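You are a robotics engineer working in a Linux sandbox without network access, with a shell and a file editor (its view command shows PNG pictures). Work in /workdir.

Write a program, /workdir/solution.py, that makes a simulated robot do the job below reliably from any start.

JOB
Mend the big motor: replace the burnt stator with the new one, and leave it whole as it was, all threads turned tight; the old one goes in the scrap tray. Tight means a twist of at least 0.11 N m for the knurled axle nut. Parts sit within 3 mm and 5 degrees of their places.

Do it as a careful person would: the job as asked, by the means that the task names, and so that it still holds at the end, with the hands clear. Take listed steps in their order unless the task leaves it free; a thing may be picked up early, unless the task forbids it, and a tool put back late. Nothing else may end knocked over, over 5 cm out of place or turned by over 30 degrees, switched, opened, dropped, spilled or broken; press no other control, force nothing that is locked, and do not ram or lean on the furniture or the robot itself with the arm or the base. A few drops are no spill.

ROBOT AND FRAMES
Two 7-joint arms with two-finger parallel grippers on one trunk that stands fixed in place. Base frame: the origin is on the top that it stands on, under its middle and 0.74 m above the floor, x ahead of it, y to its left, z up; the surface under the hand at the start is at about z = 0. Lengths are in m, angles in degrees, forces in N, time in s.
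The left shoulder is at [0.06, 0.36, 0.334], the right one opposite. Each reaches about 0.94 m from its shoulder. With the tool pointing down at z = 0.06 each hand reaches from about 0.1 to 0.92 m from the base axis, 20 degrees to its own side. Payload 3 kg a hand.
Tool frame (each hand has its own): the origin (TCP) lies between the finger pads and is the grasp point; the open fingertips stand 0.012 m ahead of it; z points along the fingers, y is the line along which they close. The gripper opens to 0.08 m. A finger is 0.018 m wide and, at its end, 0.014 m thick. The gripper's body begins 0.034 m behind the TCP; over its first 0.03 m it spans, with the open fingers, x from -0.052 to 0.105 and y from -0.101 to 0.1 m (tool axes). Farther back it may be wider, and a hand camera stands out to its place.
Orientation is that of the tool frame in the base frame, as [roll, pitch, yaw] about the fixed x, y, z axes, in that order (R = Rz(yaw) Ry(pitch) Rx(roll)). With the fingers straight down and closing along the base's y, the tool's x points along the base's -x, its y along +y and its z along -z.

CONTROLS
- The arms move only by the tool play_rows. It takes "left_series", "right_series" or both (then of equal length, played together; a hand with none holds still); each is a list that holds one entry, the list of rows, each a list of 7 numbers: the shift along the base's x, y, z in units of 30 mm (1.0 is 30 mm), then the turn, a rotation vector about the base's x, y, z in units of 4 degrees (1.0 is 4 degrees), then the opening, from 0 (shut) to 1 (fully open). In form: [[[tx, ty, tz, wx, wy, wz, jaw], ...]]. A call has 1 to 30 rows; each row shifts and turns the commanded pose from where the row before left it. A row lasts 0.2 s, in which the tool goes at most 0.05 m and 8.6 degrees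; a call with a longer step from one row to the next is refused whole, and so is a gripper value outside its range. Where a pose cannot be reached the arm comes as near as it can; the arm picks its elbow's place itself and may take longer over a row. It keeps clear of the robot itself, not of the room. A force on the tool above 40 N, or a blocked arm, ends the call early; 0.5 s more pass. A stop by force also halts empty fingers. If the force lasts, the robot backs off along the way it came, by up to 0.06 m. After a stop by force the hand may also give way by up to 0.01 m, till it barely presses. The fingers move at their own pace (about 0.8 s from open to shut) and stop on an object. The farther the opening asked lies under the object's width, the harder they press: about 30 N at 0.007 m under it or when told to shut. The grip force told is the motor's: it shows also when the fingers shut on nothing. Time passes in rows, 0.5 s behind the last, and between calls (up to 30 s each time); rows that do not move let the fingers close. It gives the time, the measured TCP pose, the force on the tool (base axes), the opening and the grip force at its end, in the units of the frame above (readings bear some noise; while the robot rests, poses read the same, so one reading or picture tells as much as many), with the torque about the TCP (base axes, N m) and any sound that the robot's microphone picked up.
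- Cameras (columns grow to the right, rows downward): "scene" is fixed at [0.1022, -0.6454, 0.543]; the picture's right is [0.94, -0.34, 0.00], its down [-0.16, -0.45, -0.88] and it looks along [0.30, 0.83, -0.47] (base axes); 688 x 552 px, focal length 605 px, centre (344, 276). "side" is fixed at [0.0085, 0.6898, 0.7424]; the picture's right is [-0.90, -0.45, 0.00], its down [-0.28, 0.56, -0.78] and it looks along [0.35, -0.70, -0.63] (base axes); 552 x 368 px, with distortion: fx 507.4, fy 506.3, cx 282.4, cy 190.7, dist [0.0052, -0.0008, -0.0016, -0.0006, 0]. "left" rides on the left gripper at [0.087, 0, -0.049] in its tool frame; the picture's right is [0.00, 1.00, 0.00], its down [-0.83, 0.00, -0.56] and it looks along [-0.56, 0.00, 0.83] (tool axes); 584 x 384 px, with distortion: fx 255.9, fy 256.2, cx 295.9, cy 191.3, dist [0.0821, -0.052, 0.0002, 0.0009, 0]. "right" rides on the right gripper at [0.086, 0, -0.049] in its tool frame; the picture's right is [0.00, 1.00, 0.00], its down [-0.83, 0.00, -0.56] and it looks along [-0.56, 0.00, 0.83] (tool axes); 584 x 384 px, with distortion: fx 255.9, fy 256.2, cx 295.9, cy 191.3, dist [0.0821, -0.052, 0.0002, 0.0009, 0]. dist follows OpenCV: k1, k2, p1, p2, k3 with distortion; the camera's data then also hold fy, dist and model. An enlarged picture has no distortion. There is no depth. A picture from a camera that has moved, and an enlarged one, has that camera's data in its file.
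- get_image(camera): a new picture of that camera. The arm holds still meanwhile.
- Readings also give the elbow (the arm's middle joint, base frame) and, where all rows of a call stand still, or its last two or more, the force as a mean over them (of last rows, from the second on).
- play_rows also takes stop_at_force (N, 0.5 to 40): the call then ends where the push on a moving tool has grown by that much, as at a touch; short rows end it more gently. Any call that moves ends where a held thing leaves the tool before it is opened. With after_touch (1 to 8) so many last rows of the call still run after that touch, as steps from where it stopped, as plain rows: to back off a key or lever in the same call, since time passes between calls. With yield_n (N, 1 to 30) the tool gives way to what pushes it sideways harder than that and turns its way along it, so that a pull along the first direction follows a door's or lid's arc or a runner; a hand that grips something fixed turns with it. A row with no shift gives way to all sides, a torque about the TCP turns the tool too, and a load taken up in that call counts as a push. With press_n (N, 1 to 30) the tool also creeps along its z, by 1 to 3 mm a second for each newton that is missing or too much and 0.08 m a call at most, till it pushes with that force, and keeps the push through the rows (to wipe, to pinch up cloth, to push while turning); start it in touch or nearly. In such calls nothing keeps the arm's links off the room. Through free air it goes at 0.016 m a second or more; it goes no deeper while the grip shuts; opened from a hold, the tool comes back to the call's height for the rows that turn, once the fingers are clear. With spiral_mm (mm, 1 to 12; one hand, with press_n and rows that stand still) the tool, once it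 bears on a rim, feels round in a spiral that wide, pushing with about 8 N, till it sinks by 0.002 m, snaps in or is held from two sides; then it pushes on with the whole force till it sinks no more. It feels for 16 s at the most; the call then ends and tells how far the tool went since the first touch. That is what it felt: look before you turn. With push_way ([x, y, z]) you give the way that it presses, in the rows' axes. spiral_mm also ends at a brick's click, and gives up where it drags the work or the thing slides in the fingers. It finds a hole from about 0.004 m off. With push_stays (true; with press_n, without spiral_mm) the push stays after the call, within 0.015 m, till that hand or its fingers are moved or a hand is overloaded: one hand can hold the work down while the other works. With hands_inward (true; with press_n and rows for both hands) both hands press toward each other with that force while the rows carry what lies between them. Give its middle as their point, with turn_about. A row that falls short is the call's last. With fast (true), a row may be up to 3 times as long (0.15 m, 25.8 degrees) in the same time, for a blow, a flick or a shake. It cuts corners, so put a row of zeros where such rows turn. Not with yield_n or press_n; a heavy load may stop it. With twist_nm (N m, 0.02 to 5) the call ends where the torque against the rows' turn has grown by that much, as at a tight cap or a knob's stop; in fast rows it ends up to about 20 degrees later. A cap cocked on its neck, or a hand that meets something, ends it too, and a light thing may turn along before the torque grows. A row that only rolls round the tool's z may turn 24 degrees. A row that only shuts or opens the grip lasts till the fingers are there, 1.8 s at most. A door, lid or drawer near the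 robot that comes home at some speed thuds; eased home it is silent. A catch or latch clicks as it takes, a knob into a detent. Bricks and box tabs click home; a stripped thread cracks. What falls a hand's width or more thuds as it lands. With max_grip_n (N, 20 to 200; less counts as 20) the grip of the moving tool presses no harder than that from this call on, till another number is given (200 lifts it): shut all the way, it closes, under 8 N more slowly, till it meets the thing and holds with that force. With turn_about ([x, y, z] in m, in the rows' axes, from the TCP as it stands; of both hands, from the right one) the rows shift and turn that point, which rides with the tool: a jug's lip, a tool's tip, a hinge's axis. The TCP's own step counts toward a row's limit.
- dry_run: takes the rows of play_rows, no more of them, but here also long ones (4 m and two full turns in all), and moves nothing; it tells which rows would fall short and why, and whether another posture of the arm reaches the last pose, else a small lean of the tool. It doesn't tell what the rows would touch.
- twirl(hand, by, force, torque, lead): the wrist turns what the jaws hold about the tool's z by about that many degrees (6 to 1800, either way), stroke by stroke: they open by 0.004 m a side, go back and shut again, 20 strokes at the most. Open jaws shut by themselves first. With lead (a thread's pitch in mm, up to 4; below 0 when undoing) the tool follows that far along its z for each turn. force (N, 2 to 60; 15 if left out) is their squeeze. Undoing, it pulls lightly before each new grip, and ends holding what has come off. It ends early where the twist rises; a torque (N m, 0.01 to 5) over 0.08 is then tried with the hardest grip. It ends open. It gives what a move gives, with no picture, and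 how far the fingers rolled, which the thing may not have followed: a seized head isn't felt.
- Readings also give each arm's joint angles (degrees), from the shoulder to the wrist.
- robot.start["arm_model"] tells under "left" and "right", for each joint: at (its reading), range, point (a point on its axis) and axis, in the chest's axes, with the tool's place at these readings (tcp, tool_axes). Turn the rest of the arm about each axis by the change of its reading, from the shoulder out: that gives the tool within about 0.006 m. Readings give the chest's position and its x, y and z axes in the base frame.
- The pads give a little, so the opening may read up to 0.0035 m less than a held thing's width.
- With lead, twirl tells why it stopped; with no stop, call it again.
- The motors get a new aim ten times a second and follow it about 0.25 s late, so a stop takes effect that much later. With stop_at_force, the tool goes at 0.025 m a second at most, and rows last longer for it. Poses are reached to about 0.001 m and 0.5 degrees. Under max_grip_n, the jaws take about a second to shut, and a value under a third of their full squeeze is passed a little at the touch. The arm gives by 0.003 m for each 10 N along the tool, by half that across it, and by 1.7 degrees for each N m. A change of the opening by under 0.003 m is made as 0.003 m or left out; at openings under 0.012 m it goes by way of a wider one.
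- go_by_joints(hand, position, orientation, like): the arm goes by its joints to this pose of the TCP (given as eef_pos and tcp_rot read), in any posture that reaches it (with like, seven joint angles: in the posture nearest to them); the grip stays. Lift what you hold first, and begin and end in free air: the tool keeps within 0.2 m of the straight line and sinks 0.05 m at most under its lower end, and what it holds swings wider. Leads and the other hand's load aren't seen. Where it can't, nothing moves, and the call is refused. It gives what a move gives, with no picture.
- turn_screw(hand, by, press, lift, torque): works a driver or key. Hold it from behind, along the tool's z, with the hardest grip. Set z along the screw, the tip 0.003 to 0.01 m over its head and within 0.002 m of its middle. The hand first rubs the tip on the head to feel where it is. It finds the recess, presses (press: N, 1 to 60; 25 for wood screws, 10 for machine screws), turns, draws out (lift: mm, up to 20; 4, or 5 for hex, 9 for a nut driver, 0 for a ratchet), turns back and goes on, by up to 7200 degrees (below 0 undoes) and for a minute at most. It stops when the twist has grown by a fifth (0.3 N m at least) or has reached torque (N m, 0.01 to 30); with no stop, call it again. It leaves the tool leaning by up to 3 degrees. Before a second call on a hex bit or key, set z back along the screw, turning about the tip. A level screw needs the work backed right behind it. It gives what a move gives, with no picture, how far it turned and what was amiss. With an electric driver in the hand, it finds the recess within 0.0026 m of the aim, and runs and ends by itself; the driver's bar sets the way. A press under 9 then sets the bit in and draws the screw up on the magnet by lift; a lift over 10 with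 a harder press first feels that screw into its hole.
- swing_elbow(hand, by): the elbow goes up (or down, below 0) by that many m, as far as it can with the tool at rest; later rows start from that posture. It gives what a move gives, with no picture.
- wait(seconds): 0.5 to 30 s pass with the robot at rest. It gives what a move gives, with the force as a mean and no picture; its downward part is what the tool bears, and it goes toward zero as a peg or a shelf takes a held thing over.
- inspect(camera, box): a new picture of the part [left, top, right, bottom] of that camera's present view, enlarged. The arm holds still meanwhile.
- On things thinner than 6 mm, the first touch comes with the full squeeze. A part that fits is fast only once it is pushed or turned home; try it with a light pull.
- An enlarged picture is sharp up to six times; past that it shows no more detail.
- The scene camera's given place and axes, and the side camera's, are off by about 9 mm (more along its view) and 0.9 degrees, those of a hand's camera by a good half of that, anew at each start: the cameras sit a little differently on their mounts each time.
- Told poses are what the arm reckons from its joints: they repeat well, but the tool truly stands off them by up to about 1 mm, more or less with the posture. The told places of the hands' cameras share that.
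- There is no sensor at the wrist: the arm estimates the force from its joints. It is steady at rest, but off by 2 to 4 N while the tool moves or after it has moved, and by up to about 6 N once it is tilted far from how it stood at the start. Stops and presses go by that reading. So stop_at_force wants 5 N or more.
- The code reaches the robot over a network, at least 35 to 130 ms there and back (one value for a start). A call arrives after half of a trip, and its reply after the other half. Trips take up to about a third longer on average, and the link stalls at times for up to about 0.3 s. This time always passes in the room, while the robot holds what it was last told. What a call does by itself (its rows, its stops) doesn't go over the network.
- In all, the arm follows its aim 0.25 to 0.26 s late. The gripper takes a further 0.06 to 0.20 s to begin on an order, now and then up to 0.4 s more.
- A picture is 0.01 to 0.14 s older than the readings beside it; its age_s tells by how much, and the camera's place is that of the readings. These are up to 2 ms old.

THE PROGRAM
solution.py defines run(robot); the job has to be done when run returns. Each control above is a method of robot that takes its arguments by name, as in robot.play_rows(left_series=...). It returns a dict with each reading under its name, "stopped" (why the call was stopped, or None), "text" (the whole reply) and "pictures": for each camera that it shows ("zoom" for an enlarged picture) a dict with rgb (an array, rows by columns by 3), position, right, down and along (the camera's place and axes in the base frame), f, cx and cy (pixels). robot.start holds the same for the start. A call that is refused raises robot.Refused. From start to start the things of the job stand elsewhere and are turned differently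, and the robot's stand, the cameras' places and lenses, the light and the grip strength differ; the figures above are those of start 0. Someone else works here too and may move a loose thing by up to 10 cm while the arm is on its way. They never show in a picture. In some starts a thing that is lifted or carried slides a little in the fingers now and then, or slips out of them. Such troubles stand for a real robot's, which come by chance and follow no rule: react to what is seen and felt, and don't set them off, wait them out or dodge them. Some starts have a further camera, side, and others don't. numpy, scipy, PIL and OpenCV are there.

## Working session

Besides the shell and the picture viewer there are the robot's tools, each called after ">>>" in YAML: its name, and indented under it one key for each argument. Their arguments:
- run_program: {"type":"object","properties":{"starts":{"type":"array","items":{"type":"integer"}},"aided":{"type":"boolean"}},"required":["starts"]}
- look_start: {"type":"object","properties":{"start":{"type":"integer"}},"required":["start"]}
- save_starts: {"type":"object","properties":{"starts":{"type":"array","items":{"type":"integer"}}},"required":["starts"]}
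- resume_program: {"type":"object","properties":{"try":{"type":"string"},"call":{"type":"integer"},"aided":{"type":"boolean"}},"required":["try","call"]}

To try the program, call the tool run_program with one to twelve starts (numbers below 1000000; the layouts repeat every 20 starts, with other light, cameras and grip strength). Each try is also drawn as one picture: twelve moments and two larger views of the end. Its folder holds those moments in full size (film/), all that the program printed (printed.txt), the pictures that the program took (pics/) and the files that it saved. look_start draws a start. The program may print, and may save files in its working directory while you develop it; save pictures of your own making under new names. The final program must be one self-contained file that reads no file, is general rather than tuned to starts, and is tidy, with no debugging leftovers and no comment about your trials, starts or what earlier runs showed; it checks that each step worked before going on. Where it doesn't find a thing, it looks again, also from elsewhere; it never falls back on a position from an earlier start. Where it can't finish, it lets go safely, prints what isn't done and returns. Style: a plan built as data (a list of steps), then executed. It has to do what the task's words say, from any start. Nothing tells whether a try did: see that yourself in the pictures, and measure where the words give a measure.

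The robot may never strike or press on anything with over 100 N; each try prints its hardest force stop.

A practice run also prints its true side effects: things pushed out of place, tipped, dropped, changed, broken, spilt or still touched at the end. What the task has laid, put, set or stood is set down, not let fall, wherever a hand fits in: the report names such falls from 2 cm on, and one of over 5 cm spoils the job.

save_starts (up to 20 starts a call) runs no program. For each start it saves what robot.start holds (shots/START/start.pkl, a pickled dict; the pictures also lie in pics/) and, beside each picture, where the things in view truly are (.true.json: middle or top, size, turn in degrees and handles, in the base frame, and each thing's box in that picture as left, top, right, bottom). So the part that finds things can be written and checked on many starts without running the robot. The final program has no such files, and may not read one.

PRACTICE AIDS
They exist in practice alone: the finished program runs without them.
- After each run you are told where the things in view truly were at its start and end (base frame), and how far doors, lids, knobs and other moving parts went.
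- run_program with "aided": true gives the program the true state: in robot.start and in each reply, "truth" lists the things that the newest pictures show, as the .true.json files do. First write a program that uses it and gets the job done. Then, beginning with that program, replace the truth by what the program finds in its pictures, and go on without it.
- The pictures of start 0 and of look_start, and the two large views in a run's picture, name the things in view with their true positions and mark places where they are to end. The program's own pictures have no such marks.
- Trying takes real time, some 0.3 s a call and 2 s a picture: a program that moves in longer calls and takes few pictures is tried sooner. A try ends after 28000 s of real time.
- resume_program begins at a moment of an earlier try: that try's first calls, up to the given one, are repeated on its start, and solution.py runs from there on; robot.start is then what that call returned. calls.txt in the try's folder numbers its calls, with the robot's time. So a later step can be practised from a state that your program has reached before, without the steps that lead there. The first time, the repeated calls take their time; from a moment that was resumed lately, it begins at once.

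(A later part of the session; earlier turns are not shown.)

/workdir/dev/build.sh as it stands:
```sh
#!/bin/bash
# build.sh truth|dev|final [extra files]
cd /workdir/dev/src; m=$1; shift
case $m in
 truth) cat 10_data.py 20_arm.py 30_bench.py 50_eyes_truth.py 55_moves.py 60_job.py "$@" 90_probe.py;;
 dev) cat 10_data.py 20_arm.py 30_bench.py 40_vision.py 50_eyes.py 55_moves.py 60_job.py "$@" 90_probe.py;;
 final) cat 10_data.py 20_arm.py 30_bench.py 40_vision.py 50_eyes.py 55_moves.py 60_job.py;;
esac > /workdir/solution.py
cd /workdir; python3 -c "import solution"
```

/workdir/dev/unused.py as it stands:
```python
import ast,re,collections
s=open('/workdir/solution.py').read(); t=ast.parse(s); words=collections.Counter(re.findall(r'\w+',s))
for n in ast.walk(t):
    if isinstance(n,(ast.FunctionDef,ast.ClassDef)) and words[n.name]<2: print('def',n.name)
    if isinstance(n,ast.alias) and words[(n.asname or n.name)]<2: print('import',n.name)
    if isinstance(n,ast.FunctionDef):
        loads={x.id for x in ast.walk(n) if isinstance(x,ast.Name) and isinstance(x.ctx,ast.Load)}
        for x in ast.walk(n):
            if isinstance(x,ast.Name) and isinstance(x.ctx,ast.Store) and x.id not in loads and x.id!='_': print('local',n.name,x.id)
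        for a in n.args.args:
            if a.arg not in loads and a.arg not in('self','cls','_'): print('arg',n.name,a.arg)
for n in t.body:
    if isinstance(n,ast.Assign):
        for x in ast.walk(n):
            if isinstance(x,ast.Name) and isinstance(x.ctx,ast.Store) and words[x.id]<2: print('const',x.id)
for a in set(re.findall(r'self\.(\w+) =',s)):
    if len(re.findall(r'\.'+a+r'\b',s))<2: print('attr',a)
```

```bash
cd /workdir/dev && ./build.sh final && python3 unused.py; awk 'length>120{print FILENAME": "FNR": "length}' ../solution.py; wc ../solution.py; grep -n -i -E "truth|open\(|pickle|start [0-9]|TODO|debug" ../solution.py; python3 -m pyflakes ../solution.py 2>&1 | head; cat src/40_vision.py
```

```text
def run
arg is_in_tray part
 1735 10339 88031 ../solution.py
python3.13: No module named pyflakes


class View:
    """A picture with its camera, whose place and axes are corrected by the calibration."""

    def __init__(self, picture, correction, white=0.0):
        self.picture, self.white = picture, white
        self.frame = np.array(picture["rgb"].shape[1::-1])
        self.aim(correction)

    def aim(self, correction):
        axes = np.array([self.picture[name] for name in ("right", "down", "along")]).T
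        self.position = self.picture["position"] + axes @ correction[:3]
        self.axes = axes @ Rotation.from_rotvec(correction[3:]).as_matrix()

    def project(self, points):
        seen = (points - self.position) @ self.axes
        depth = np.maximum(seen[..., 2], 1e-3)
        x, y = seen[..., 0] / depth, seen[..., 1] / depth
        if "dist" in self.picture:
            k1, k2, p1, p2, k3 = self.picture["dist"]
            r2 = np.minimum(x * x + y * y, 2.0)
            gain = 1 + r2 * (k1 + r2 * (k2 + r2 * k3))
            x, y = (x * gain + 2 * p1 * x * y + p2 * (r2 + 2 * x * x),
                    y * gain + 2 * p2 * x * y + p1 * (r2 + 2 * y * y))
        f = self.picture["f"]
        return np.stack([self.picture["cx"] + f * x, self.picture["cy"] + self.picture.get("fy", f) * y], -1) - 0.5

    def shows(self, points):
        pixels = np.rint(self.project(points))
        return ((pixels >= 0) & (pixels < self.frame)).all(axis=-1)

    def scale(self, point):
        """Pixels to the metre at a point."""
        return self.picture["f"] / max(0.03, (point - self.position) @ self.axes[:, 2])

    def normals(self, edges):
        """The picture's directions across edges, each of which is a point and a tangent."""
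        along = self.project(edges[:, 0] + 0.0005 * edges[:, 1]) - self.project(edges[:, 0])
        return along[:, ::-1] * [-1, 1] / (np.linalg.norm(along, axis=1, keepdims=True) + 1e-9)

    def read(self, image, points, *layer):
        """An image's values where the points show; 0 outside the picture."""
        pixels = np.rint(self.project(points)).astype(int)
        within = np.clip(pixels, 0, self.frame - 1)
        return image[(*layer, within[..., 1], within[..., 0])] * (within == pixels).all(axis=-1)

    @cached_property
    def light(self):
        return np.log(cv2.GaussianBlur(self.picture["rgb"].astype(np.float32), (0, 0), 0.9) + 12) - self.white

    @cached_property
    def colours(self):
        """A mask for each colour that the things have."""
        red, green, blue = np.moveaxis(self.light, -1, 0)
        reddish, bluish, value = red - green, blue - green, np.exp(self.light.max(axis=-1)) - 12
        table = (reddish < -0.06) & (bluish > -0.04) & (bluish < 0.32)
        grey = ~table & (abs(reddish - 0.05) < 0.2) & (abs(bluish + 0.06) < 0.22)
        warm, deep_blue = (reddish > 0.3) & (reddish + 1.3 * bluish > 0), (bluish > 0.4) & (reddish < -0.25)
        return {"table": table, "motor": ~table & ~warm, "grey": grey, "red": warm, "not_red": ~warm,
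                "dark": value < np.where(grey, 150, 55),
                "green": (reddish < -0.1) & (bluish < -0.04),
                "yellow": ~warm & (bluish < -0.17) & (reddish > -0.1),
                "brown": ~warm & (value < 150) & (reddish > 0) & (bluish < 0.02),
                "blue": (bluish - reddish > 0.55) & (value > 60),
                "near_blue": ndimage.maximum_filter(deep_blue, 45),
                "glare": self.picture["rgb"].min(axis=-1) > 230}

    def edge_maps(self, blur):
        """How clear an edge there is at each pixel, for each of 12 directions across it."""
        light = cv2.GaussianBlur(self.light, (0, 0), blur)
        dx, dy = (cv2.Sobel(light, -1, *order) * np.hypot(blur, 0.9) / 8 for order in ((1, 0), (0, 1)))
        xx, xy, yy = (dx * dx).mean(axis=-1), (dx * dy).mean(axis=-1), (dy * dy).mean(axis=-1)
        across = np.sqrt(np.abs([xx * c * c + 2 * xy * c * s + yy * s * s for c, s in heading(np.arange(12) * 15).T]))
        clear = np.maximum(across - 1.5 * np.roll(across, 6, axis=0), 0).astype(np.float32)
        return clear / (clear + 0.035)

    def edges_near(self, edges, reach, shade=None):
        """The clearest edge within reach pixels of each expected one: its pixel, normal and weight.

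        With shade, a mix of the three colours, only a fall of that shade along the normal counts.
        """
        pixels, normals = self.project(edges[:, 0]), self.normals(edges)
        steps = np.arange(-reach - 0.5, reach + 0.6, 0.25)
        lines = (pixels[:, None] + steps[:, None] * normals[:, None]).astype(np.float32)
        profile = sum(cv2.remap(self.light, lines + np.float32(aside * normals[:, None, ::-1] * [-1, 1]), None,
                                cv2.INTER_LINEAR, borderMode=cv2.BORDER_REPLICATE) for aside in (-1.5, 0, 1.5)) / 3
        change, steps = profile[:, :-4] - profile[:, 4:], steps[2:-2]
        strength = np.linalg.norm(change, axis=-1) / 3 ** 0.5 if shade is None else np.maximum(change @ shade, 0)
        best = np.argmax(strength * np.exp(-0.7 * (steps / reach) ** 2), axis=1)
        found, strength = pixels + steps[best, None] * normals, strength[np.arange(len(best)), best]
        usable = ((found > 2) & (found < self.frame - 3)).all(axis=1) & (abs(steps[best]) < reach - 0.3)
        return found, normals, usable * strength / (strength + 0.02)


def fit_edges(views, edges_of, start, spread, reaches, shade=None):
    """Adjust values till the edges that edges_of(view, values) predicts lie on those in the pictures.

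    spread says how far each value is expected to be off. Gives the values and the share of edges that fit.
    """
    values = start = np.array(start, float)
    for reach in reaches:
        found = [view.edges_near(edges_of(view, values), reach, shade) for view in views]
        weights = np.concatenate([weight for *_, weight in found])

        def misses(steps):
            return np.concatenate([((view.project(edges_of(view, start + steps * spread)[:, 0]) - pixels)
                                    * normals).sum(axis=1) for view, (pixels, normals, _) in zip(views, found)])

        def residuals(steps):
            miss = misses(steps) / (0.25 * reach)
            return np.concatenate([weights * np.sign(miss) * np.sqrt(np.log1p(miss ** 2)), steps])

        steps = least_squares(residuals, (values - start) / spread, max_nfev=12).x
        share = np.mean((abs(misses(steps)) < 0.5 * reach) & (weights > 0.4))
        values = start + steps * spread
    return values, share


def placed(edges, centre, axes):
    return edges @ axes.T + [centre, [0, 0, 0]]


def line(start, end, count):
    points = np.linspace(start, end, count)
    return np.stack([points, 0 * points + (points[-1] - points[0]) / np.linalg.norm(points[-1] - points[0])], axis=1)


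def arc(radius, z, middle=0.0, half=180.0):
    cos, sin = heading(middle + np.arange(-half + 5, half, 10))
    return np.array([[radius * cos, radius * sin, z + 0 * cos], [-sin, cos, 0 * cos]]).transpose(2, 0, 1)


def rectangle(half, z, count, margin=0.0):
    """A level rectangle's edges, short of its corners, with normals that point outward in a picture."""
    x, y = np.add(half, margin)
    sides = [line([x, 0.007 - y, z], [x, y - 0.007, z], count), line([x - 0.007, y, z], [0.007 - x, y, z], count)]
    return np.vstack([side @ turn("z", yaw) for side in sides for yaw in (0, 180)])


class TableMap:
    """Views laid flat over a square of the table."""

    def __init__(self, views, middle, half, cell):
        self.views, self.cell = views, cell
        steps = np.arange(-half, half, cell)
        self.cells = np.stack(np.meshgrid(middle[0] + steps, middle[1] + steps, [0], indexing="ij"), axis=-1)[:, :, 0]

    def layer(self, colour, z):
        """For each cell, the share of the views that show it in a colour at a height; a little if none shows it."""
        points = self.cells + [0, 0, z]
        hits = sum(view.read(view.colours[colour], points) for view in self.views)
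        return np.float32((hits + 0.003) / (sum(view.shows(points) for view in self.views) + 0.01))

    def best_place(self, marks, yaws, allowed=True):
        """Where a thing is that has these colours at these level sets of points, and how well it matches."""
        layers = [np.pad(self.layer(colour, points[0, 2]), 100) for colour, points in marks]
        size, best = len(self.cells), (-1, None)
        for yaw in yaws:
            shares = []
            for layer, (_, points) in zip(layers, marks):
                corners = 100 + np.rint((points @ turn("z", yaw).T)[:, :2] / self.cell).astype(int)
                shares.append(sum(layer[i:i + size, j:j + size] for i, j in corners) / len(points))
            score = cv2.GaussianBlur(np.mean(shares, axis=0) + np.min(shares, axis=0), (0, 0), 1) / 2 * allowed
            if score.max() > best[0]:
                best = score.max(), Place(self.cells.reshape(-1, 3)[score.argmax()], float(yaw))
        return best

    def distance_from(self, point):
        return np.linalg.norm(self.cells[..., :2] - point, axis=-1)

    @cached_property
    def bare(self):
        """For each cell, how far round it the table was seen to be bare."""
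        seen = np.any([view.read(view.colours["table"], self.cells) for view in self.views], axis=0)
        return ndimage.distance_transform_edt(ndimage.binary_closing(seen)) * self.cell

    @cached_property
    def far_edge(self):
        return self.cells[self.bare > 0.03, 0].max() + 0.03

    def bare_round(self, points):
        """How far round all of the points the table was seen to be bare."""
        cells = np.rint((points - self.cells[0, 0])[:, :2] / self.cell).astype(int).clip(0, len(self.cells) - 1)
        return self.bare[tuple(cells.T)].min()


@dataclass(frozen=True)
class Looks:
    """How a part looks from one end; a circle on it is given by its radius and its depth under that end."""
    face: tuple         # the end's colour, and a circle along which it has it
    side: tuple         # the side's colour, and a depth at which it has it
    circles: tuple      # the circular edges of the end, the rim first
    dotted: tuple = ()  # the circle through its 12 teeth (1) or holes (-1)


STATOR_EDGES = ((0.0205, 0), (0.00725, 0)), (0.015, 0, 1)
LOOKS = {
    PROPELLER: Looks(("grey", 0.017, 0.011), ("dark", 0.03), ((0.0193, 0.017),)),
    NUT: Looks(("grey", 0.0075, 0), ("grey", 0.006), ((0.0108, 0), (0.00435, 0))),
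    SPACER: Looks(("red", 0.0062, 0), ("red", 0.007), ((0.008, 0.0003), (0.0044, 0.0008))),
    BELL: Looks(("blue", 0.023, 0.005), ("blue", 0.012), ((0.025, 0.005), (0.0153, 0), (0.0127, 0)),
                dotted=(0.019, 0.005, -1)),
    BEARING: Looks(("red", 0.0083, 0), ("grey", 0.004), ((0.012, 0.0003), (0.0102, 0), (0.0064, 0))),
    COLLAR: Looks(("yellow", 0.0088, 0), ("yellow", 0.004), ((0.010, 0.0003), (0.00735, 0.0008))),
    BURNT_STATOR: Looks(("brown", 0.009, 0), ("brown", 0.007), *STATOR_EDGES),
    NEW_STATOR: Looks(("green", 0.009, 0), ("green", 0.007), *STATOR_EDGES),
}
UNDERSIDES = {
    PROPELLER: replace(LOOKS[PROPELLER], face=("dark", 0.012, 0), circles=((0.0193, 0), (0.0165, 0))),
    BELL: replace(LOOKS[BELL], face=("blue", 0.012, 0.005), circles=((0.025, 0), (0.022, 0))),
}
BLADE_STATIONS = ((0.028, 0.0107), (0.045, 0.0138), (0.062, 0.0145), (0.080, 0.0131), (0.098, 0.0098), (0.118, 0.005))
BLADE_CHORD, BLADE_LEVEL = np.array([0.96, 0, -0.28]), -0.0117
DOME = ((0.0193, 0.017), (0.0193, 0.014), (0.0122, 0.004), (0.001, 0))


def blade_edges():
    sides = [[side * width * BLADE_CHORD + [0, y, BLADE_LEVEL] for y, width in BLADE_STATIONS] for side in (-1, 1)]
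    blade = np.vstack([line(start, end, 4)[:3] for side in sides for start, end in zip(side, side[1:])])
    return np.vstack([blade, blade @ turn("z", 180)])


def slot_edges(z):
    """The edges of the slots between a stator's teeth."""
    flanks = [line([0.0125, y, z], [0.0165, y, z], 2) for y in (-0.0013, 0.0013)]
    tooth = np.vstack([*flanks, line([0.0183, -0.0028, z], [0.0183, 0.0028, z], 2), arc(0.0104, z, 15, 5)])
    return np.vstack([tooth @ turn("z", yaw) for yaw in range(0, 360, 30)])


def knurl_edges(facing):
    """Edges along a nut's side, which is ribbed all over."""
    points = np.vstack([arc(NUT.radius, z, facing, 40)[:, 0] for z in (-0.003, 0.003)])
    return np.stack([points, 0 * points + [0, 0, 1]], axis=1)


def silhouette(points, eye, count=48):
    """Edges round the convex shape that the points span, evenly spaced as the eye sees them."""
    seen = (points - eye) @ turn("z", bearing_of(eye)) @ turn("y", bearing_of([eye[2], np.hypot(*eye[:2])]))
    flat = seen[:, :2] / seen[:, 2:]
    start = ConvexHull(flat).vertices
    end = np.roll(start, -1)
    lengths = np.linalg.norm(flat[end] - flat[start], axis=1)
    marks = np.interp(np.arange(count) / count * lengths.sum(), [0, *np.cumsum(lengths)], np.arange(len(start) + 1))
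    spans = (points[end] - points[start])[marks.astype(int)]
    return np.stack([points[start[marks.astype(int)]] + (marks % 1)[:, None] * spans,
                     spans / np.linalg.norm(spans, axis=1, keepdims=True)], axis=1)


def outline(part, eye):
    """What shows of a part from a point in its own axes: its edges, and colours with points that have them."""
    looks, top = LOOKS[part], part.height / 2
    profile = [(part.radius, part.height - 0.0003), *(DOME if part is PROPELLER else looks.circles[:1])]
    edges = silhouette(np.vstack([ring(radius, top - depth, 48) for radius, depth in profile]), eye)
    facing, end, aside = bearing_of(eye), np.sign(eye[2]), np.hypot(*eye[:2])
    side_colour, depth = looks.side
    side = side_colour, np.vstack([arc(part.radius, top - depth + more, facing, 40)[:, 0] for more in (-0.002, 0.002)])
    if abs(eye[2]) < top + 0.25 * aside:
        return edges, [side]
    looks = looks if end > 0 or part.two_sided else UNDERSIDES[part]
    circles = [arc(radius, end * (top - depth), facing, 180 if number else 80)
               for number, (radius, depth) in enumerate(looks.circles)]
    colour, radius, depth = looks.face
    face = ring(radius, end * (top - depth), 12)
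    # A shiny end may mirror a lamp or the table.
    instead = side if side_colour == colour and aside > 0.5 * abs(eye[2]) else ("glare", face)
    return np.vstack([edges, *circles]), [(colour, face), instead]


@dataclass(frozen=True, order=True)
class Sighting:
    score: float
    centre: np.ndarray = field(compare=False)
    axes: np.ndarray = field(compare=False)


class Match:
    """Matches the edges and the colour of a part to a view."""

    def __init__(self, view, part, point):
        self.view, self.part = view, part
        self.scale = view.scale(point)
        self.maps = view.edge_maps(max(0.7, 0.0003 * self.scale))

    def model(self, centre, axes, details):
        """The edges and the coloured points that are in the view; details are blades and slots."""
        eye = (self.view.position - centre) @ axes
        edges, tints = outline(self.part, eye)
        if self.part is NUT and abs(axes[2, 2]) < 0.5:
            edges = np.vstack([edges, knurl_edges(bearing_of(eye))])
        if details and self.part in (BURNT_STATOR, NEW_STATOR) and abs(eye[2]) > 0.6 * np.hypot(*eye[:2]):
            edges = np.vstack([edges, slot_edges(np.sign(eye[2]) * self.part.height / 2)])
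        if details and self.part is PROPELLER:
            body, blade = (np.float32(self.view.project(centre + spots[:, 0] @ axes.T))
                           for spots in (edges[:48], blade_edges()))
            free = [cv2.pointPolygonTest(body, pixel, False) < 0 for pixel in blade]
            edges = np.vstack([edges, blade_edges()[free]])
        tints = [(colour, points[self.view.shows(centre + points @ axes.T)]) for colour, points in tints]
        return edges[self.view.shows(centre + edges[:, 0] @ axes.T)], [tint for tint in tints if len(tint[1])]

    def scores(self, centres, axes, details=True):
        """How well the part matches, from 0 to 1, with its middle at each of the centres."""
        view, middle = self.view, centres.mean(axis=0)
        edges, tints = self.model(middle, axes, details)
        if len(edges) < 20 or not tints:
            return np.zeros(len(centres))
        scores = np.max([view.read(view.colours[colour], centres[:, None] + points @ axes.T).mean(axis=1)
                         for colour, points in tints], axis=0)
        likely = scores > 0.3
        direction = np.rint(bearing_of(view.normals(placed(edges, middle, axes)).T) / 15).astype(int) % 12
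        clear = view.read(self.maps, centres[likely, None] + edges[:, 0] @ axes.T, direction)
        # A bare outline or an odd tilt is easily mimicked, so then no stretch of edge may be missing.
        poorest = ndimage.uniform_filter1d(clear, 14, mode="wrap").min(axis=1, initial=1)
        weight = 0.3 * (len(tints) == 1 if abs(axes[2, 2]) < 0.5 else abs(axes[2, 2]) < 0.97)
        scores[likely] = ((1 - weight) * clear.mean(axis=1) + weight * poorest) * np.minimum(1, scores[likely] + 0.2)
        return scores * likely

    def spun(self, centre, axes, sweep=90):
        """The propeller's axes, turned as its blades show."""
        return max((turn("z", yaw) @ axes for yaw in np.arange(-sweep, sweep, 1.5)),
                   key=lambda turned: self.scores(centre[None], turned)[0])

    def indexed(self, centre, axes):
        """The axes, turned as the part's teeth or holes show, if it has any that face the camera."""
        sight = self.view.position - centre
        facing = sight @ axes[:, 2] / np.linalg.norm(sight)
        if not LOOKS[self.part].dotted or (abs(facing) if self.part.two_sided else facing) < 0.5:
            return axes
        radius, depth, sign = LOOKS[self.part].dotted
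        points = centre + ring(radius, np.sign(facing) * (self.part.height / 2 - depth), 180) @ axes.T
        wave = np.fft.fft(sign * self.view.read(self.view.light[..., 1], points))[12]
        return axes @ turn("z", -np.angle(wave, deg=True) / 12)

    def fitted(self, centre, axes, sweep=90):
        """The sighting that a rough match leads to."""
        if self.part is PROPELLER:
            axes = self.spun(centre, axes, sweep if axes[2, 2] > 0.8 else 15)
        for reach in (0.002, 0.0012, 0.0009, 0.0006)[int(axes[2, 2] > 0.97):]:
            axes = self.indexed(centre, axes)
            edges = self.model(centre, axes, True)[0]
            if len(edges) < 20:
                return Sighting(0.0, centre, axes)

            def turned(values):
                return axes @ Rotation.from_rotvec(values[3:], degrees=True).as_matrix()

            values, _ = fit_edges([self.view], lambda _, values: placed(edges, centre + values[:3], turned(values)),
                                  np.zeros(6), np.array([0.003] * 3 + [4] * 3), [max(2.0, reach * self.scale)])
            centre, axes = centre + values[:3], turned(values)
        return Sighting(self.scores(centre[None], axes)[0], centre, axes)

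    def peaks(self, guesses, shifts):
        """Matches among the guessed places, each with all the shifts: the best, then the best elsewhere, and so on."""
        scores = np.array([self.scores(guess.centre + shifts, guess.axes, details=False) for guess in guesses])
        while scores.max() > 0.15:
            row, column = np.unravel_index(scores.argmax(), scores.shape)
            yield replace(guesses[row], centre=guesses[row].centre + shifts[column])
            scores[:, np.linalg.norm(shifts - shifts[column], axis=1) < 1.5 * self.part.radius] = 0
```

>>> run_program:
  starts: [220,221,222,223,224,225,227,228,229,230,231,232]

```text
start 220: the program ran to its end; ended at 917 s after 489 calls; force stops 0; side effects: none; picture: runs/061_start220/film.png
truly, at the start (base frame, m): new stator middle [0.271, 0.042, 0.007], turned 165.0 degrees; motor bell middle [0.291, 0.178, 0.07], turned -90.0 degrees; large black propeller middle [0.291, 0.177, 0.108], turned -90.0 degrees; lift scrap top [0.259, -0.157, 0.004], turned -65.0 degrees; motor leaflet middle [0.582, 0.191, 0.133], turned -82.0 degrees
truly, at the end (base frame, m): new stator middle [0.291, 0.177, 0.056], turned 120.0 degrees; motor bell middle [0.291, 0.177, 0.07], turned -90.0 degrees; large black propeller middle [0.291, 0.177, 0.108], turned -90.0 degrees; burnt stator middle [0.259, -0.157, 0.011], turned -88.0 degrees; lift scrap top [0.259, -0.157, 0.004], turned -65.0 degrees; scrap tray middle [0.259, -0.157, 0.014], turned -65.0 degrees; motor leaflet middle [0.582, 0.191, 0.133], turned -82.0 degrees
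step 1: move the left arm aside
step 2: look over the table
step 3: measure the motor and calibrate the hand camera on it
step 4: find the scrap tray
step 5: find the new stator
  looking for the new stator
step 6: pull off the propeller
step 7: unscrew the knurled nut
step 8: take off the red spacer
step 9: take off the bell
step 10: take off the bearing
step 11: take off the brass collar
step 12: put the burnt stator in the scrap tray
step 13: fit the new stator
  new stator: it slipped out of the fingers
  looking for the new stator
step 14: fit the brass collar
step 15: fit the bearing
step 16: fit the bell
step 17: fit the red spacer
step 18: screw on the knurled nut and turn it tight
  looking for the knurled nut
  the nut bears a twist of 0.18 N m
step 19: push on the propeller
step 20: see that the burnt stator lies in the tray
step 21: take the hand clear
done: the motor is whole again with the new stator, and the burnt one is in the tray

start 221: the program ran to its end; ended at 878 s after 448 calls; force stops 1, the hardest at 40 N; side effects: none; picture: runs/061_start221/film.png
truly, at the start (base frame, m): new stator middle [0.31, -0.095, 0.007], turned 17.0 degrees; motor bell middle [0.291, 0.078, 0.07], turned -90.0 degrees; large black propeller middle [0.291, 0.077, 0.108], turned -90.0 degrees; lift scrap top [0.173, -0.12, 0.004], turned -106.0 degrees; motor leaflet middle [0.59, -0.021, 0.133], turned -95.0 degrees
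truly, at the end (base frame, m): new stator middle [0.291, 0.077, 0.056], turned 30.0 degrees; motor bell middle [0.291, 0.077, 0.07], turned -91.0 degrees; large black propeller middle [0.291, 0.077, 0.108], turned -90.0 degrees; burnt stator middle [0.173, -0.121, 0.011], turned -108.0 degrees; lift scrap top [0.173, -0.12, 0.004], turned -106.0 degrees; scrap tray middle [0.173, -0.12, 0.014], turned -106.0 degrees; motor leaflet middle [0.59, -0.021, 0.133], turned -95.0 degrees
step 1: move the left arm aside
step 2: look over the table
step 3: measure the motor and calibrate the hand camera on it
step 4: find the scrap tray
step 5: find the new stator
  looking for the new stator
step 6: pull off the propeller
step 7: unscrew the knurled nut
step 8: take off the red spacer
step 9: take off the bell
step 10: take off the bearing
step 11: take off the brass collar
step 12: put the burnt stator in the scrap tray
step 13: fit the new stator
step 14: fit the brass collar
step 15: fit the bearing
step 16: fit the bell
step 17: fit the red spacer
step 18: screw on the knurled nut and turn it tight
  the nut bears a twist of 0.18 N m
step 19: push on the propeller
  looking for the propeller
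step 20: see that the burnt stator lies in the tray
step 21: take the hand clear
done: the motor is whole again with the new stator, and the burnt one is in the tray

start 222: the program ran to its end; ended at 936 s after 470 calls; force stops 0; side effects: none; picture: runs/061_start222/film.png
truly, at the start (base frame, m): new stator middle [0.273, 0.089, 0.007], turned -86.0 degrees; motor bell middle [0.291, 0.228, 0.07], turned -90.0 degrees; large black propeller middle [0.291, 0.228, 0.108], turned -90.0 degrees; lift scrap top [0.368, 0.02, 0.004], turned -90.0 degrees; motor leaflet middle [0.491, 0.321, 0.133], turned -99.0 degrees; scrap tray middle [0.368, 0.02, 0.014], turned -90.0 degrees
truly, at the end (base frame, m): new stator middle [0.291, 0.227, 0.056], turned 60.0 degrees; motor bell middle [0.291, 0.228, 0.07], turned -89.0 degrees; large black propeller middle [0.291, 0.228, 0.108], turned -90.0 degrees; burnt stator middle [0.369, 0.022, 0.011], turned -115.0 degrees; lift scrap top [0.368, 0.02, 0.004], turned -90.0 degrees; scrap tray middle [0.368, 0.02, 0.014], turned -90.0 degrees; motor leaflet middle [0.491, 0.321, 0.133], turned -99.0 degrees
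step 1: move the left arm aside
step 2: look over the table
step 3: measure the motor and calibrate the hand camera on it
step 4: find the scrap tray
step 5: find the new stator
  looking for the new stator
step 6: pull off the propeller
step 7: unscrew the knurled nut
step 8: take off the red spacer
step 9: take off the bell
step 10: take off the bearing
step 11: take off the brass collar
step 12: put the burnt stator in the scrap tray
step 13: fit the new stator
step 14: fit the brass collar
step 15: fit the bearing
step 16: fit the bell
step 17: fit the red spacer
step 18: screw on the knurled nut and turn it tight
  the nut bears a twist of 0.18 N m
step 19: push on the propeller
step 20: see that the burnt stator lies in the tray
step 21: take the hand clear
done: the motor is whole again with the new stator, and the burnt one is in the tray

start 223: the program ran to its end; ended at 827 s after 426 calls; force stops 0; side effects: none; picture: runs/061_start223/film.png
truly, at the start (base frame, m): new stator middle [0.183, -0.047, 0.007], turned -156.0 degrees; motor bell middle [0.241, 0.128, 0.07], turned -90.0 degrees; large black propeller middle [0.241, 0.127, 0.108], turned -90.0 degrees; lift scrap top [0.17, -0.157, 0.004], turned -78.0 degrees; motor leaflet middle [0.539, 0.212, 0.133], turned -96.0 degrees
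truly, at the end (base frame, m): new stator middle [0.241, 0.128, 0.056], turned -180.0 degrees; motor bell middle [0.24, 0.128, 0.07], turned -90.0 degrees; large black propeller middle [0.24, 0.128, 0.108], turned -90.0 degrees; burnt stator middle [0.169, -0.158, 0.011], turned -148.0 degrees; lift scrap top [0.17, -0.157, 0.004], turned -78.0 degrees; scrap tray middle [0.17, -0.157, 0.014], turned -78.0 degrees; main board middle [0.276, -0.443, 0.019], turned -2.0 degrees
step 1: move the left arm aside
step 2: look over the table
step 3: measure the motor and calibrate the hand camera on it
step 4: find the scrap tray
step 5: find the new stator
  looking for the new stator
step 6: pull off the propeller
step 7: unscrew the knurled nut
step 8: take off the red spacer
step 9: take off the bell
step 10: take off the bearing
step 11: take off the brass collar
step 12: put the burnt stator in the scrap tray
step 13: fit the new stator
step 14: fit the brass collar
step 15: fit the bearing
step 16: fit the bell
step 17: fit the red spacer
step 18: screw on the knurled nut and turn it tight
  the nut bears a twist of 0.18 N m
step 19: push on the propeller
step 20: see that the burnt stator lies in the tray
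step 21: take the hand clear
done: the motor is whole again with the new stator, and the burnt one is in the tray

start 224: the program ran to its end; ended at 870 s after 438 calls; force stops 0; side effects: none; picture: runs/061_start224/film.png
truly, at the start (base frame, m): new stator middle [0.374, 0.043, 0.007], turned 27.0 degrees; motor bell middle [0.291, 0.178, 0.07], turned -90.0 degrees; large black propeller middle [0.291, 0.177, 0.108], turned -90.0 degrees; lift scrap top [0.19, 0.036, 0.004], turned 67.0 degrees; motor leaflet middle [0.575, 0.272, 0.133], turned -97.0 degrees; scrap tray middle [0.19, 0.036, 0.014], turned 67.0 degrees
truly, at the end (base frame, m): new stator middle [0.291, 0.178, 0.056], turned 0.0 degrees; motor bell middle [0.291, 0.178, 0.07], turned -151.0 degrees; large black propeller middle [0.291, 0.178, 0.108], turned -90.0 degrees; burnt stator middle [0.191, 0.037, 0.011], turned -114.0 degrees; lift scrap top [0.19, 0.036, 0.004], turned 67.0 degrees; scrap tray middle [0.19, 0.036, 0.014], turned 67.0 degrees; motor leaflet middle [0.575, 0.272, 0.133], turned -97.0 degrees
step 1: move the left arm aside
step 2: look over the table
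step 3: measure the motor and calibrate the hand camera on it
step 4: find the scrap tray
step 5: find the new stator
  looking for the new stator
step 6: pull off the propeller
step 7: unscrew the knurled nut
step 8: take off the red spacer
step 9: take off the bell
step 10: take off the bearing
step 11: take off the brass collar
  brass collar: it slipped out of the fingers
  looking for the brass collar
step 12: put the burnt stator in the scrap tray
step 13: fit the new stator
step 14: fit the brass collar
step 15: fit the bearing
step 16: fit the bell
step 17: fit the red spacer
step 18: screw on the knurled nut and turn it tight
  the nut bears a twist of 0.18 N m
step 19: push on the propeller
step 20: see that the burnt stator lies in the tray
step 21: take the hand clear
done: the motor is whole again with the new stator, and the burnt one is in the tray

start 225: the program ran to its end; ended at 851 s after 430 calls; force stops 0; side effects: none; picture: runs/061_start225/film.png
truly, at the start (base frame, m): new stator middle [0.27, 0.046, 0.007], turned -171.0 degrees; motor bell middle [0.291, 0.178, 0.07], turned -90.0 degrees; large black propeller middle [0.291, 0.177, 0.108], turned -90.0 degrees; lift scrap top [0.254, -0.089, 0.004], turned -124.0 degrees; motor leaflet middle [0.494, 0.169, 0.133], turned -95.0 degrees
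truly, at the end (base frame, m): new stator middle [0.291, 0.178, 0.056], turned 150.0 degrees; motor bell middle [0.291, 0.177, 0.07], turned -90.0 degrees; large black propeller middle [0.291, 0.177, 0.108], turned -90.0 degrees; burnt stator middle [0.253, -0.089, 0.011], turned -53.0 degrees; lift scrap top [0.254, -0.089, 0.004], turned -124.0 degrees; scrap tray middle [0.254, -0.089, 0.014], turned -124.0 degrees; motor leaflet middle [0.494, 0.169, 0.133], turned -95.0 degrees
step 1: move the left arm aside
step 2: look over the table
step 3: measure the motor and calibrate the hand camera on it
step 4: find the scrap tray
step 5: find the new stator
  looking for the new stator
step 6: pull off the propeller
step 7: unscrew the knurled nut
step 8: take off the red spacer
step 9: take off the bell
step 10: take off the bearing
step 11: take off the brass collar
step 12: put the burnt stator in the scrap tray
step 13: fit the new stator
step 14: fit the brass collar
step 15: fit the bearing
step 16: fit the bell
step 17: fit the red spacer
step 18: screw on the knurled nut and turn it tight
  the nut bears a twist of 0.18 N m
step 19: push on the propeller
step 20: see that the burnt stator lies in the tray
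step 21: take the hand clear
done: the motor is whole again with the new stator, and the burnt one is in the tray

start 227: the program ran to its end; ended at 953 s after 490 calls; force stops 0; side effects: none; picture: runs/061_start227/film.png
truly, at the start (base frame, m): new stator middle [0.246, 0.2, 0.007], turned -68.0 degrees; motor bell middle [0.291, 0.078, 0.07], turned -90.0 degrees; large black propeller middle [0.291, 0.078, 0.108], turned -90.0 degrees; lift scrap top [0.291, -0.17, 0.004], turned 78.0 degrees; motor leaflet middle [0.561, 0.057, 0.133], turned -110.0 degrees; scrap tray middle [0.291, -0.17, 0.014], turned 78.0 degrees
truly, at the end (base frame, m): new stator middle [0.291, 0.078, 0.056], turned 0.0 degrees; motor bell middle [0.291, 0.077, 0.07], turned -90.0 degrees; large black propeller middle [0.291, 0.077, 0.108], turned -90.0 degrees; burnt stator middle [0.291, -0.169, 0.011], turned 166.0 degrees; lift scrap top [0.291, -0.17, 0.004], turned 78.0 degrees; scrap tray middle [0.291, -0.17, 0.014], turned 78.0 degrees; motor leaflet middle [0.561, 0.057, 0.133], turned -110.0 degrees; main board middle [0.326, -0.492, 0.019], turned -2.0 degrees
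step 1: move the left arm aside
step 2: look over the table
step 3: measure the motor and calibrate the hand camera on it
step 4: find the scrap tray
step 5: find the new stator
  looking for the new stator
step 6: pull off the propeller
step 7: unscrew the knurled nut
step 8: take off the red spacer
step 9: take off the bell
step 10: take off the bearing
step 11: take off the brass collar
step 12: put the burnt stator in the scrap tray
  burnt stator: it slipped out of the fingers
  looking for the burnt stator
step 13: fit the new stator
step 14: fit the brass collar
step 15: fit the bearing
  bearing: it slipped out of the fingers
  looking for the bearing
step 16: fit the bell
step 17: fit the red spacer
step 18: screw on the knurled nut and turn it tight
  the nut bears a twist of 0.18 N m
step 19: push on the propeller
step 20: see that the burnt stator lies in the tray
step 21: take the hand clear
done: the motor is whole again with the new stator, and the burnt one is in the tray

start 228: the program ran to its end; ended at 876 s after 424 calls; force stops 0; side effects: none; picture: runs/061_start228/film.png
truly, at the start (base frame, m): new stator middle [0.214, 0.053, 0.007], turned 58.0 degrees; motor bell middle [0.241, 0.228, 0.07], turned -90.0 degrees; large black propeller middle [0.241, 0.228, 0.108], turned -90.0 degrees; lift scrap top [0.188, -0.075, 0.004], turned -75.0 degrees; motor leaflet middle [0.506, 0.091, 0.133], turned -107.0 degrees
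truly, at the end (base frame, m): new stator middle [0.241, 0.227, 0.056], turned -60.0 degrees; motor bell middle [0.24, 0.227, 0.07], turned -28.0 degrees; large black propeller middle [0.24, 0.227, 0.108], turned -90.0 degrees; burnt stator middle [0.188, -0.075, 0.011], turned -85.0 degrees; lift scrap top [0.188, -0.075, 0.004], turned -75.0 degrees; scrap tray middle [0.188, -0.075, 0.014], turned -75.0 degrees; motor leaflet middle [0.506, 0.091, 0.133], turned -107.0 degrees
step 1: move the left arm aside
step 2: look over the table
step 3: measure the motor and calibrate the hand camera on it
step 4: find the scrap tray
step 5: find the new stator
  looking for the new stator
step 6: pull off the propeller
step 7: unscrew the knurled nut
step 8: take off the red spacer
step 9: take off the bell
step 10: take off the bearing
step 11: take off the brass collar
step 12: put the burnt stator in the scrap tray
step 13: fit the new stator
step 14: fit the brass collar
step 15: fit the bearing
step 16: fit the bell
step 17: fit the red spacer
step 18: screw on the knurled nut and turn it tight
  the nut bears a twist of 0.18 N m
step 19: push on the propeller
step 20: see that the burnt stator lies in the tray
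step 21: take the hand clear
done: the motor is whole again with the new stator, and the burnt one is in the tray

start 229: the program ran to its end; ended at 869 s after 447 calls; force stops 0; side effects: none; picture: runs/061_start229/film.png
truly, at the start (base frame, m): new stator middle [0.133, 0.058, 0.007], turned 41.0 degrees; motor bell middle [0.241, 0.128, 0.07], turned -90.0 degrees; large black propeller middle [0.241, 0.128, 0.108], turned -90.0 degrees; lift scrap top [0.294, -0.111, 0.004], turned 75.0 degrees; motor leaflet middle [0.543, 0.171, 0.133], turned -85.0 degrees; scrap tray middle [0.294, -0.111, 0.014], turned 75.0 degrees
truly, at the end (base frame, m): new stator middle [0.241, 0.128, 0.056], turned 90.0 degrees; motor bell middle [0.241, 0.127, 0.07], turned -88.0 degrees; large black propeller middle [0.241, 0.127, 0.108], turned -90.0 degrees; burnt stator middle [0.295, -0.112, 0.011], turned -175.0 degrees; lift scrap top [0.294, -0.111, 0.004], turned 75.0 degrees; scrap tray middle [0.294, -0.111, 0.014], turned 75.0 degrees; motor leaflet middle [0.543, 0.171, 0.133], turned -85.0 degrees
step 1: move the left arm aside
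step 2: look over the table
step 3: measure the motor and calibrate the hand camera on it
step 4: find the scrap tray
step 5: find the new stator
  looking for the new stator
step 6: pull off the propeller
step 7: unscrew the knurled nut
step 8: take off the red spacer
step 9: take off the bell
step 10: take off the bearing
step 11: take off the brass collar
step 12: put the burnt stator in the scrap tray
step 13: fit the new stator
step 14: fit the brass collar
step 15: fit the bearing
step 16: fit the bell
step 17: fit the red spacer
step 18: screw on the knurled nut and turn it tight
  the nut bears a twist of 0.18 N m
step 19: push on the propeller
  looking for the propeller
step 20: see that the burnt stator lies in the tray
step 21: take the hand clear
done: the motor is whole again with the new stator, and the burnt one is in the tray

start 230: the program ran to its end; ended at 862 s after 430 calls; force stops 1, the hardest at 40 N; side effects: none; picture: runs/061_start230/film.png
truly, at the start (base frame, m): new stator middle [0.197, 0.014, 0.007], turned 17.0 degrees; motor bell middle [0.241, 0.128, 0.07], turned -90.0 degrees; large black propeller middle [0.241, 0.128, 0.108], turned -90.0 degrees; lift scrap top [0.339, -0.14, 0.004], turned -79.0 degrees; motor leaflet middle [0.52, 0.211, 0.133], turned -81.0 degrees; scrap tray middle [0.339, -0.14, 0.014], turned -79.0 degrees
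truly, at the end (base frame, m): new stator middle [0.241, 0.128, 0.056], turned 90.0 degrees; motor bell middle [0.241, 0.128, 0.07], turned -91.0 degrees; large black propeller middle [0.241, 0.128, 0.108], turned -90.0 degrees; burnt stator middle [0.339, -0.14, 0.011], turned -148.0 degrees; lift scrap top [0.339, -0.14, 0.004], turned -79.0 degrees; scrap tray middle [0.339, -0.14, 0.014], turned -79.0 degrees; motor leaflet middle [0.52, 0.211, 0.133], turned -81.0 degrees; main board middle [0.276, -0.442, 0.019], turned -2.0 degrees
step 1: move the left arm aside
step 2: look over the table
step 3: measure the motor and calibrate the hand camera on it
step 4: find the scrap tray
step 5: find the new stator
  looking for the new stator
step 6: pull off the propeller
step 7: unscrew the knurled nut
step 8: take off the red spacer
step 9: take off the bell
step 10: take off the bearing
step 11: take off the brass collar
step 12: put the burnt stator in the scrap tray
step 13: fit the new stator
step 14: fit the brass collar
step 15: fit the bearing
step 16: fit the bell
step 17: fit the red spacer
step 18: screw on the knurled nut and turn it tight
  the nut bears a twist of 0.18 N m
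step 19: push on the propeller
step 20: see that the burnt stator lies in the tray
step 21: take the hand clear
done: the motor is whole again with the new stator, and the burnt one is in the tray

start 231: the program ran to its end; ended at 876 s after 451 calls; force stops 0; side effects: none; picture: runs/061_start231/film.png
truly, at the start (base frame, m): new stator middle [0.112, -0.069, 0.007], turned 47.0 degrees; motor bell middle [0.241, 0.128, 0.07], turned -90.0 degrees; large black propeller middle [0.241, 0.127, 0.108], turned -90.0 degrees; lift scrap top [0.222, -0.124, 0.004], turned -87.0 degrees; motor leaflet middle [0.493, 0.248, 0.133], turned -104.0 degrees
truly, at the end (base frame, m): new stator middle [0.241, 0.127, 0.056], turned 89.0 degrees; motor bell middle [0.241, 0.128, 0.07], turned -91.0 degrees; large black propeller middle [0.241, 0.128, 0.108], turned -90.0 degrees; burnt stator middle [0.224, -0.124, 0.011], turned -157.0 degrees; lift scrap top [0.222, -0.124, 0.004], turned -87.0 degrees; scrap tray middle [0.222, -0.124, 0.014], turned -87.0 degrees; motor leaflet middle [0.493, 0.248, 0.133], turned -104.0 degrees; main board middle [0.276, -0.443, 0.019], turned -2.0 degrees
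step 1: move the left arm aside
step 2: look over the table
step 3: measure the motor and calibrate the hand camera on it
step 4: find the scrap tray
step 5: find the new stator
  looking for the new stator
step 6: pull off the propeller
step 7: unscrew the knurled nut
step 8: take off the red spacer
step 9: take off the bell
step 10: take off the bearing
step 11: take off the brass collar
step 12: put the burnt stator in the scrap tray
step 13: fit the new stator
step 14: fit the brass collar
step 15: fit the bearing
step 16: fit the bell
step 17: fit the red spacer
  looking for the red spacer
step 18: screw on the knurled nut and turn it tight
  the nut bears a twist of 0.18 N m
step 19: push on the propeller
step 20: see that the burnt stator lies in the tray
step 21: take the hand clear
done: the motor is whole again with the new stator, and the burnt one is in the tray

start 232: the program ran to its end; ended at 864 s after 428 calls; force stops 0; side effects: none; picture: runs/061_start232/film.png
truly, at the start (base frame, m): new stator middle [0.33, 0.057, 0.007], turned 31.0 degrees; motor bell middle [0.241, 0.178, 0.07], turned -90.0 degrees; large black propeller middle [0.241, 0.178, 0.108], turned -90.0 degrees; lift scrap top [0.268, -0.074, 0.004], turned -132.0 degrees; motor leaflet middle [0.536, 0.159, 0.133], turned -85.0 degrees; scrap tray middle [0.268, -0.074, 0.014], turned -132.0 degrees
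truly, at the end (base frame, m): new stator middle [0.241, 0.177, 0.056], turned 30.0 degrees; motor bell middle [0.241, 0.177, 0.07], turned -90.0 degrees; large black propeller middle [0.241, 0.177, 0.108], turned -90.0 degrees; burnt stator middle [0.269, -0.075, 0.011], turned -87.0 degrees; lift scrap top [0.268, -0.074, 0.004], turned -132.0 degrees; scrap tray middle [0.268, -0.074, 0.014], turned -132.0 degrees; motor leaflet middle [0.536, 0.159, 0.133], turned -85.0 degrees
step 1: move the left arm aside
step 2: look over the table
step 3: measure the motor and calibrate the hand camera on it
step 4: find the scrap tray
step 5: find the new stator
  looking for the new stator
step 6: pull off the propeller
step 7: unscrew the knurled nut
step 8: take off the red spacer
step 9: take off the bell
step 10: take off the bearing
step 11: take off the brass collar
step 12: put the burnt stator in the scrap tray
step 13: fit the new stator
step 14: fit the brass collar
step 15: fit the bearing
step 16: fit the bell
step 17: fit the red spacer
step 18: screw on the knurled nut and turn it tight
  the nut bears a twist of 0.18 N m
step 19: push on the propeller
step 20: see that the burnt stator lies in the tray
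step 21: take the hand clear
done: the motor is whole again with the new stator, and the burnt one is in the tray
```

View /workdir/runs/061_start227/film.png

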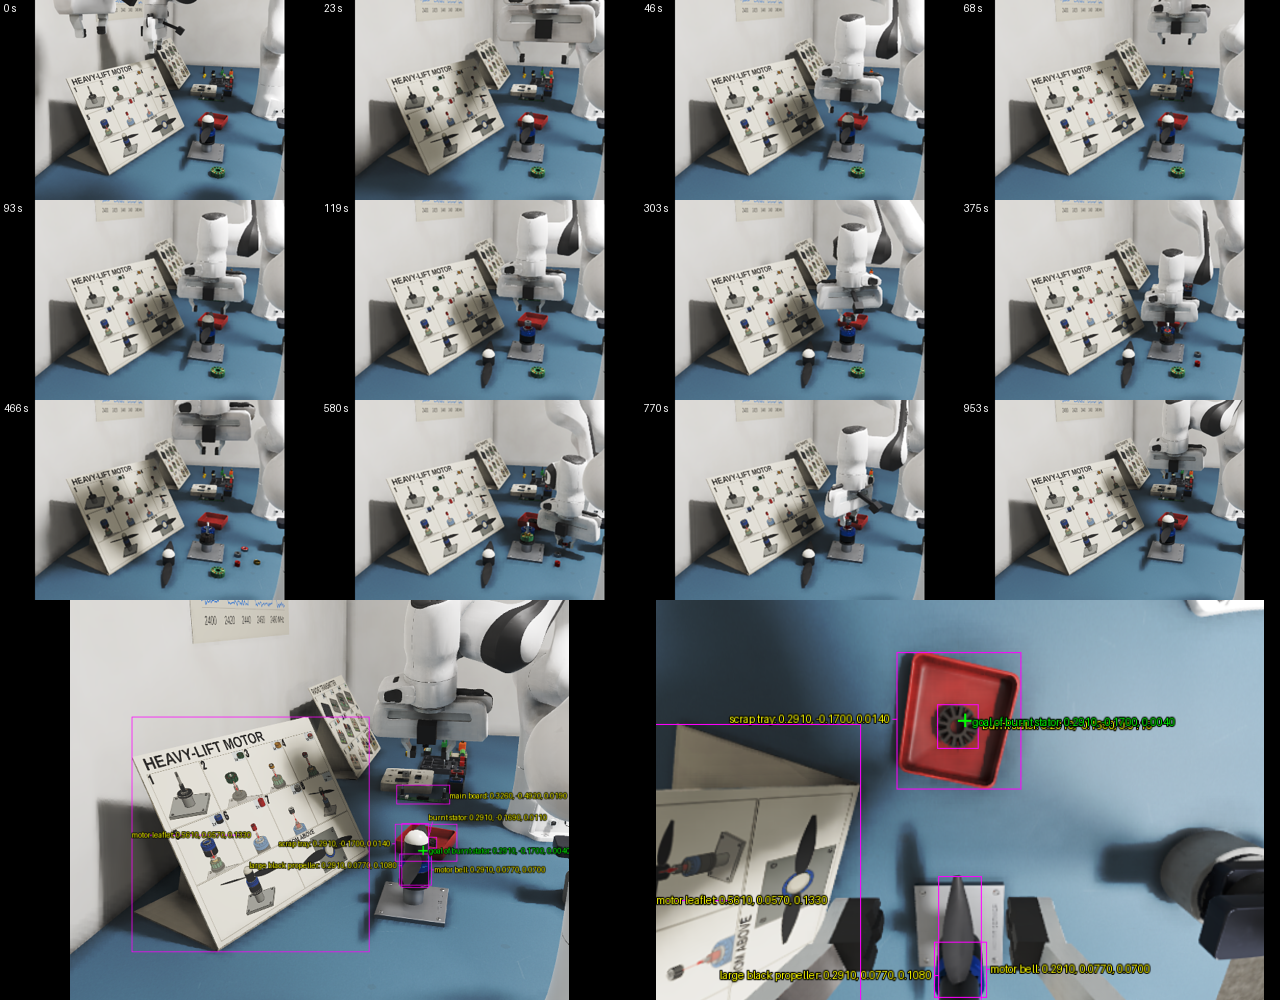

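```bash
cd /workdir/runs/061_start227 && ls . film | head -40; cp /workdir/solution.py /workdir/dev/final_061.py
```

```text
.:
calls.txt
film
film.png
pics
printed.txt
solution.py

film:
00_0s.png
01_23s.png
02_46s.png
03_68s.png
04_93s.png
05_119s.png
06_303s.png
07_375s.png
08_466s.png
09_580s.png
10_770s.png
11_953s.png
```

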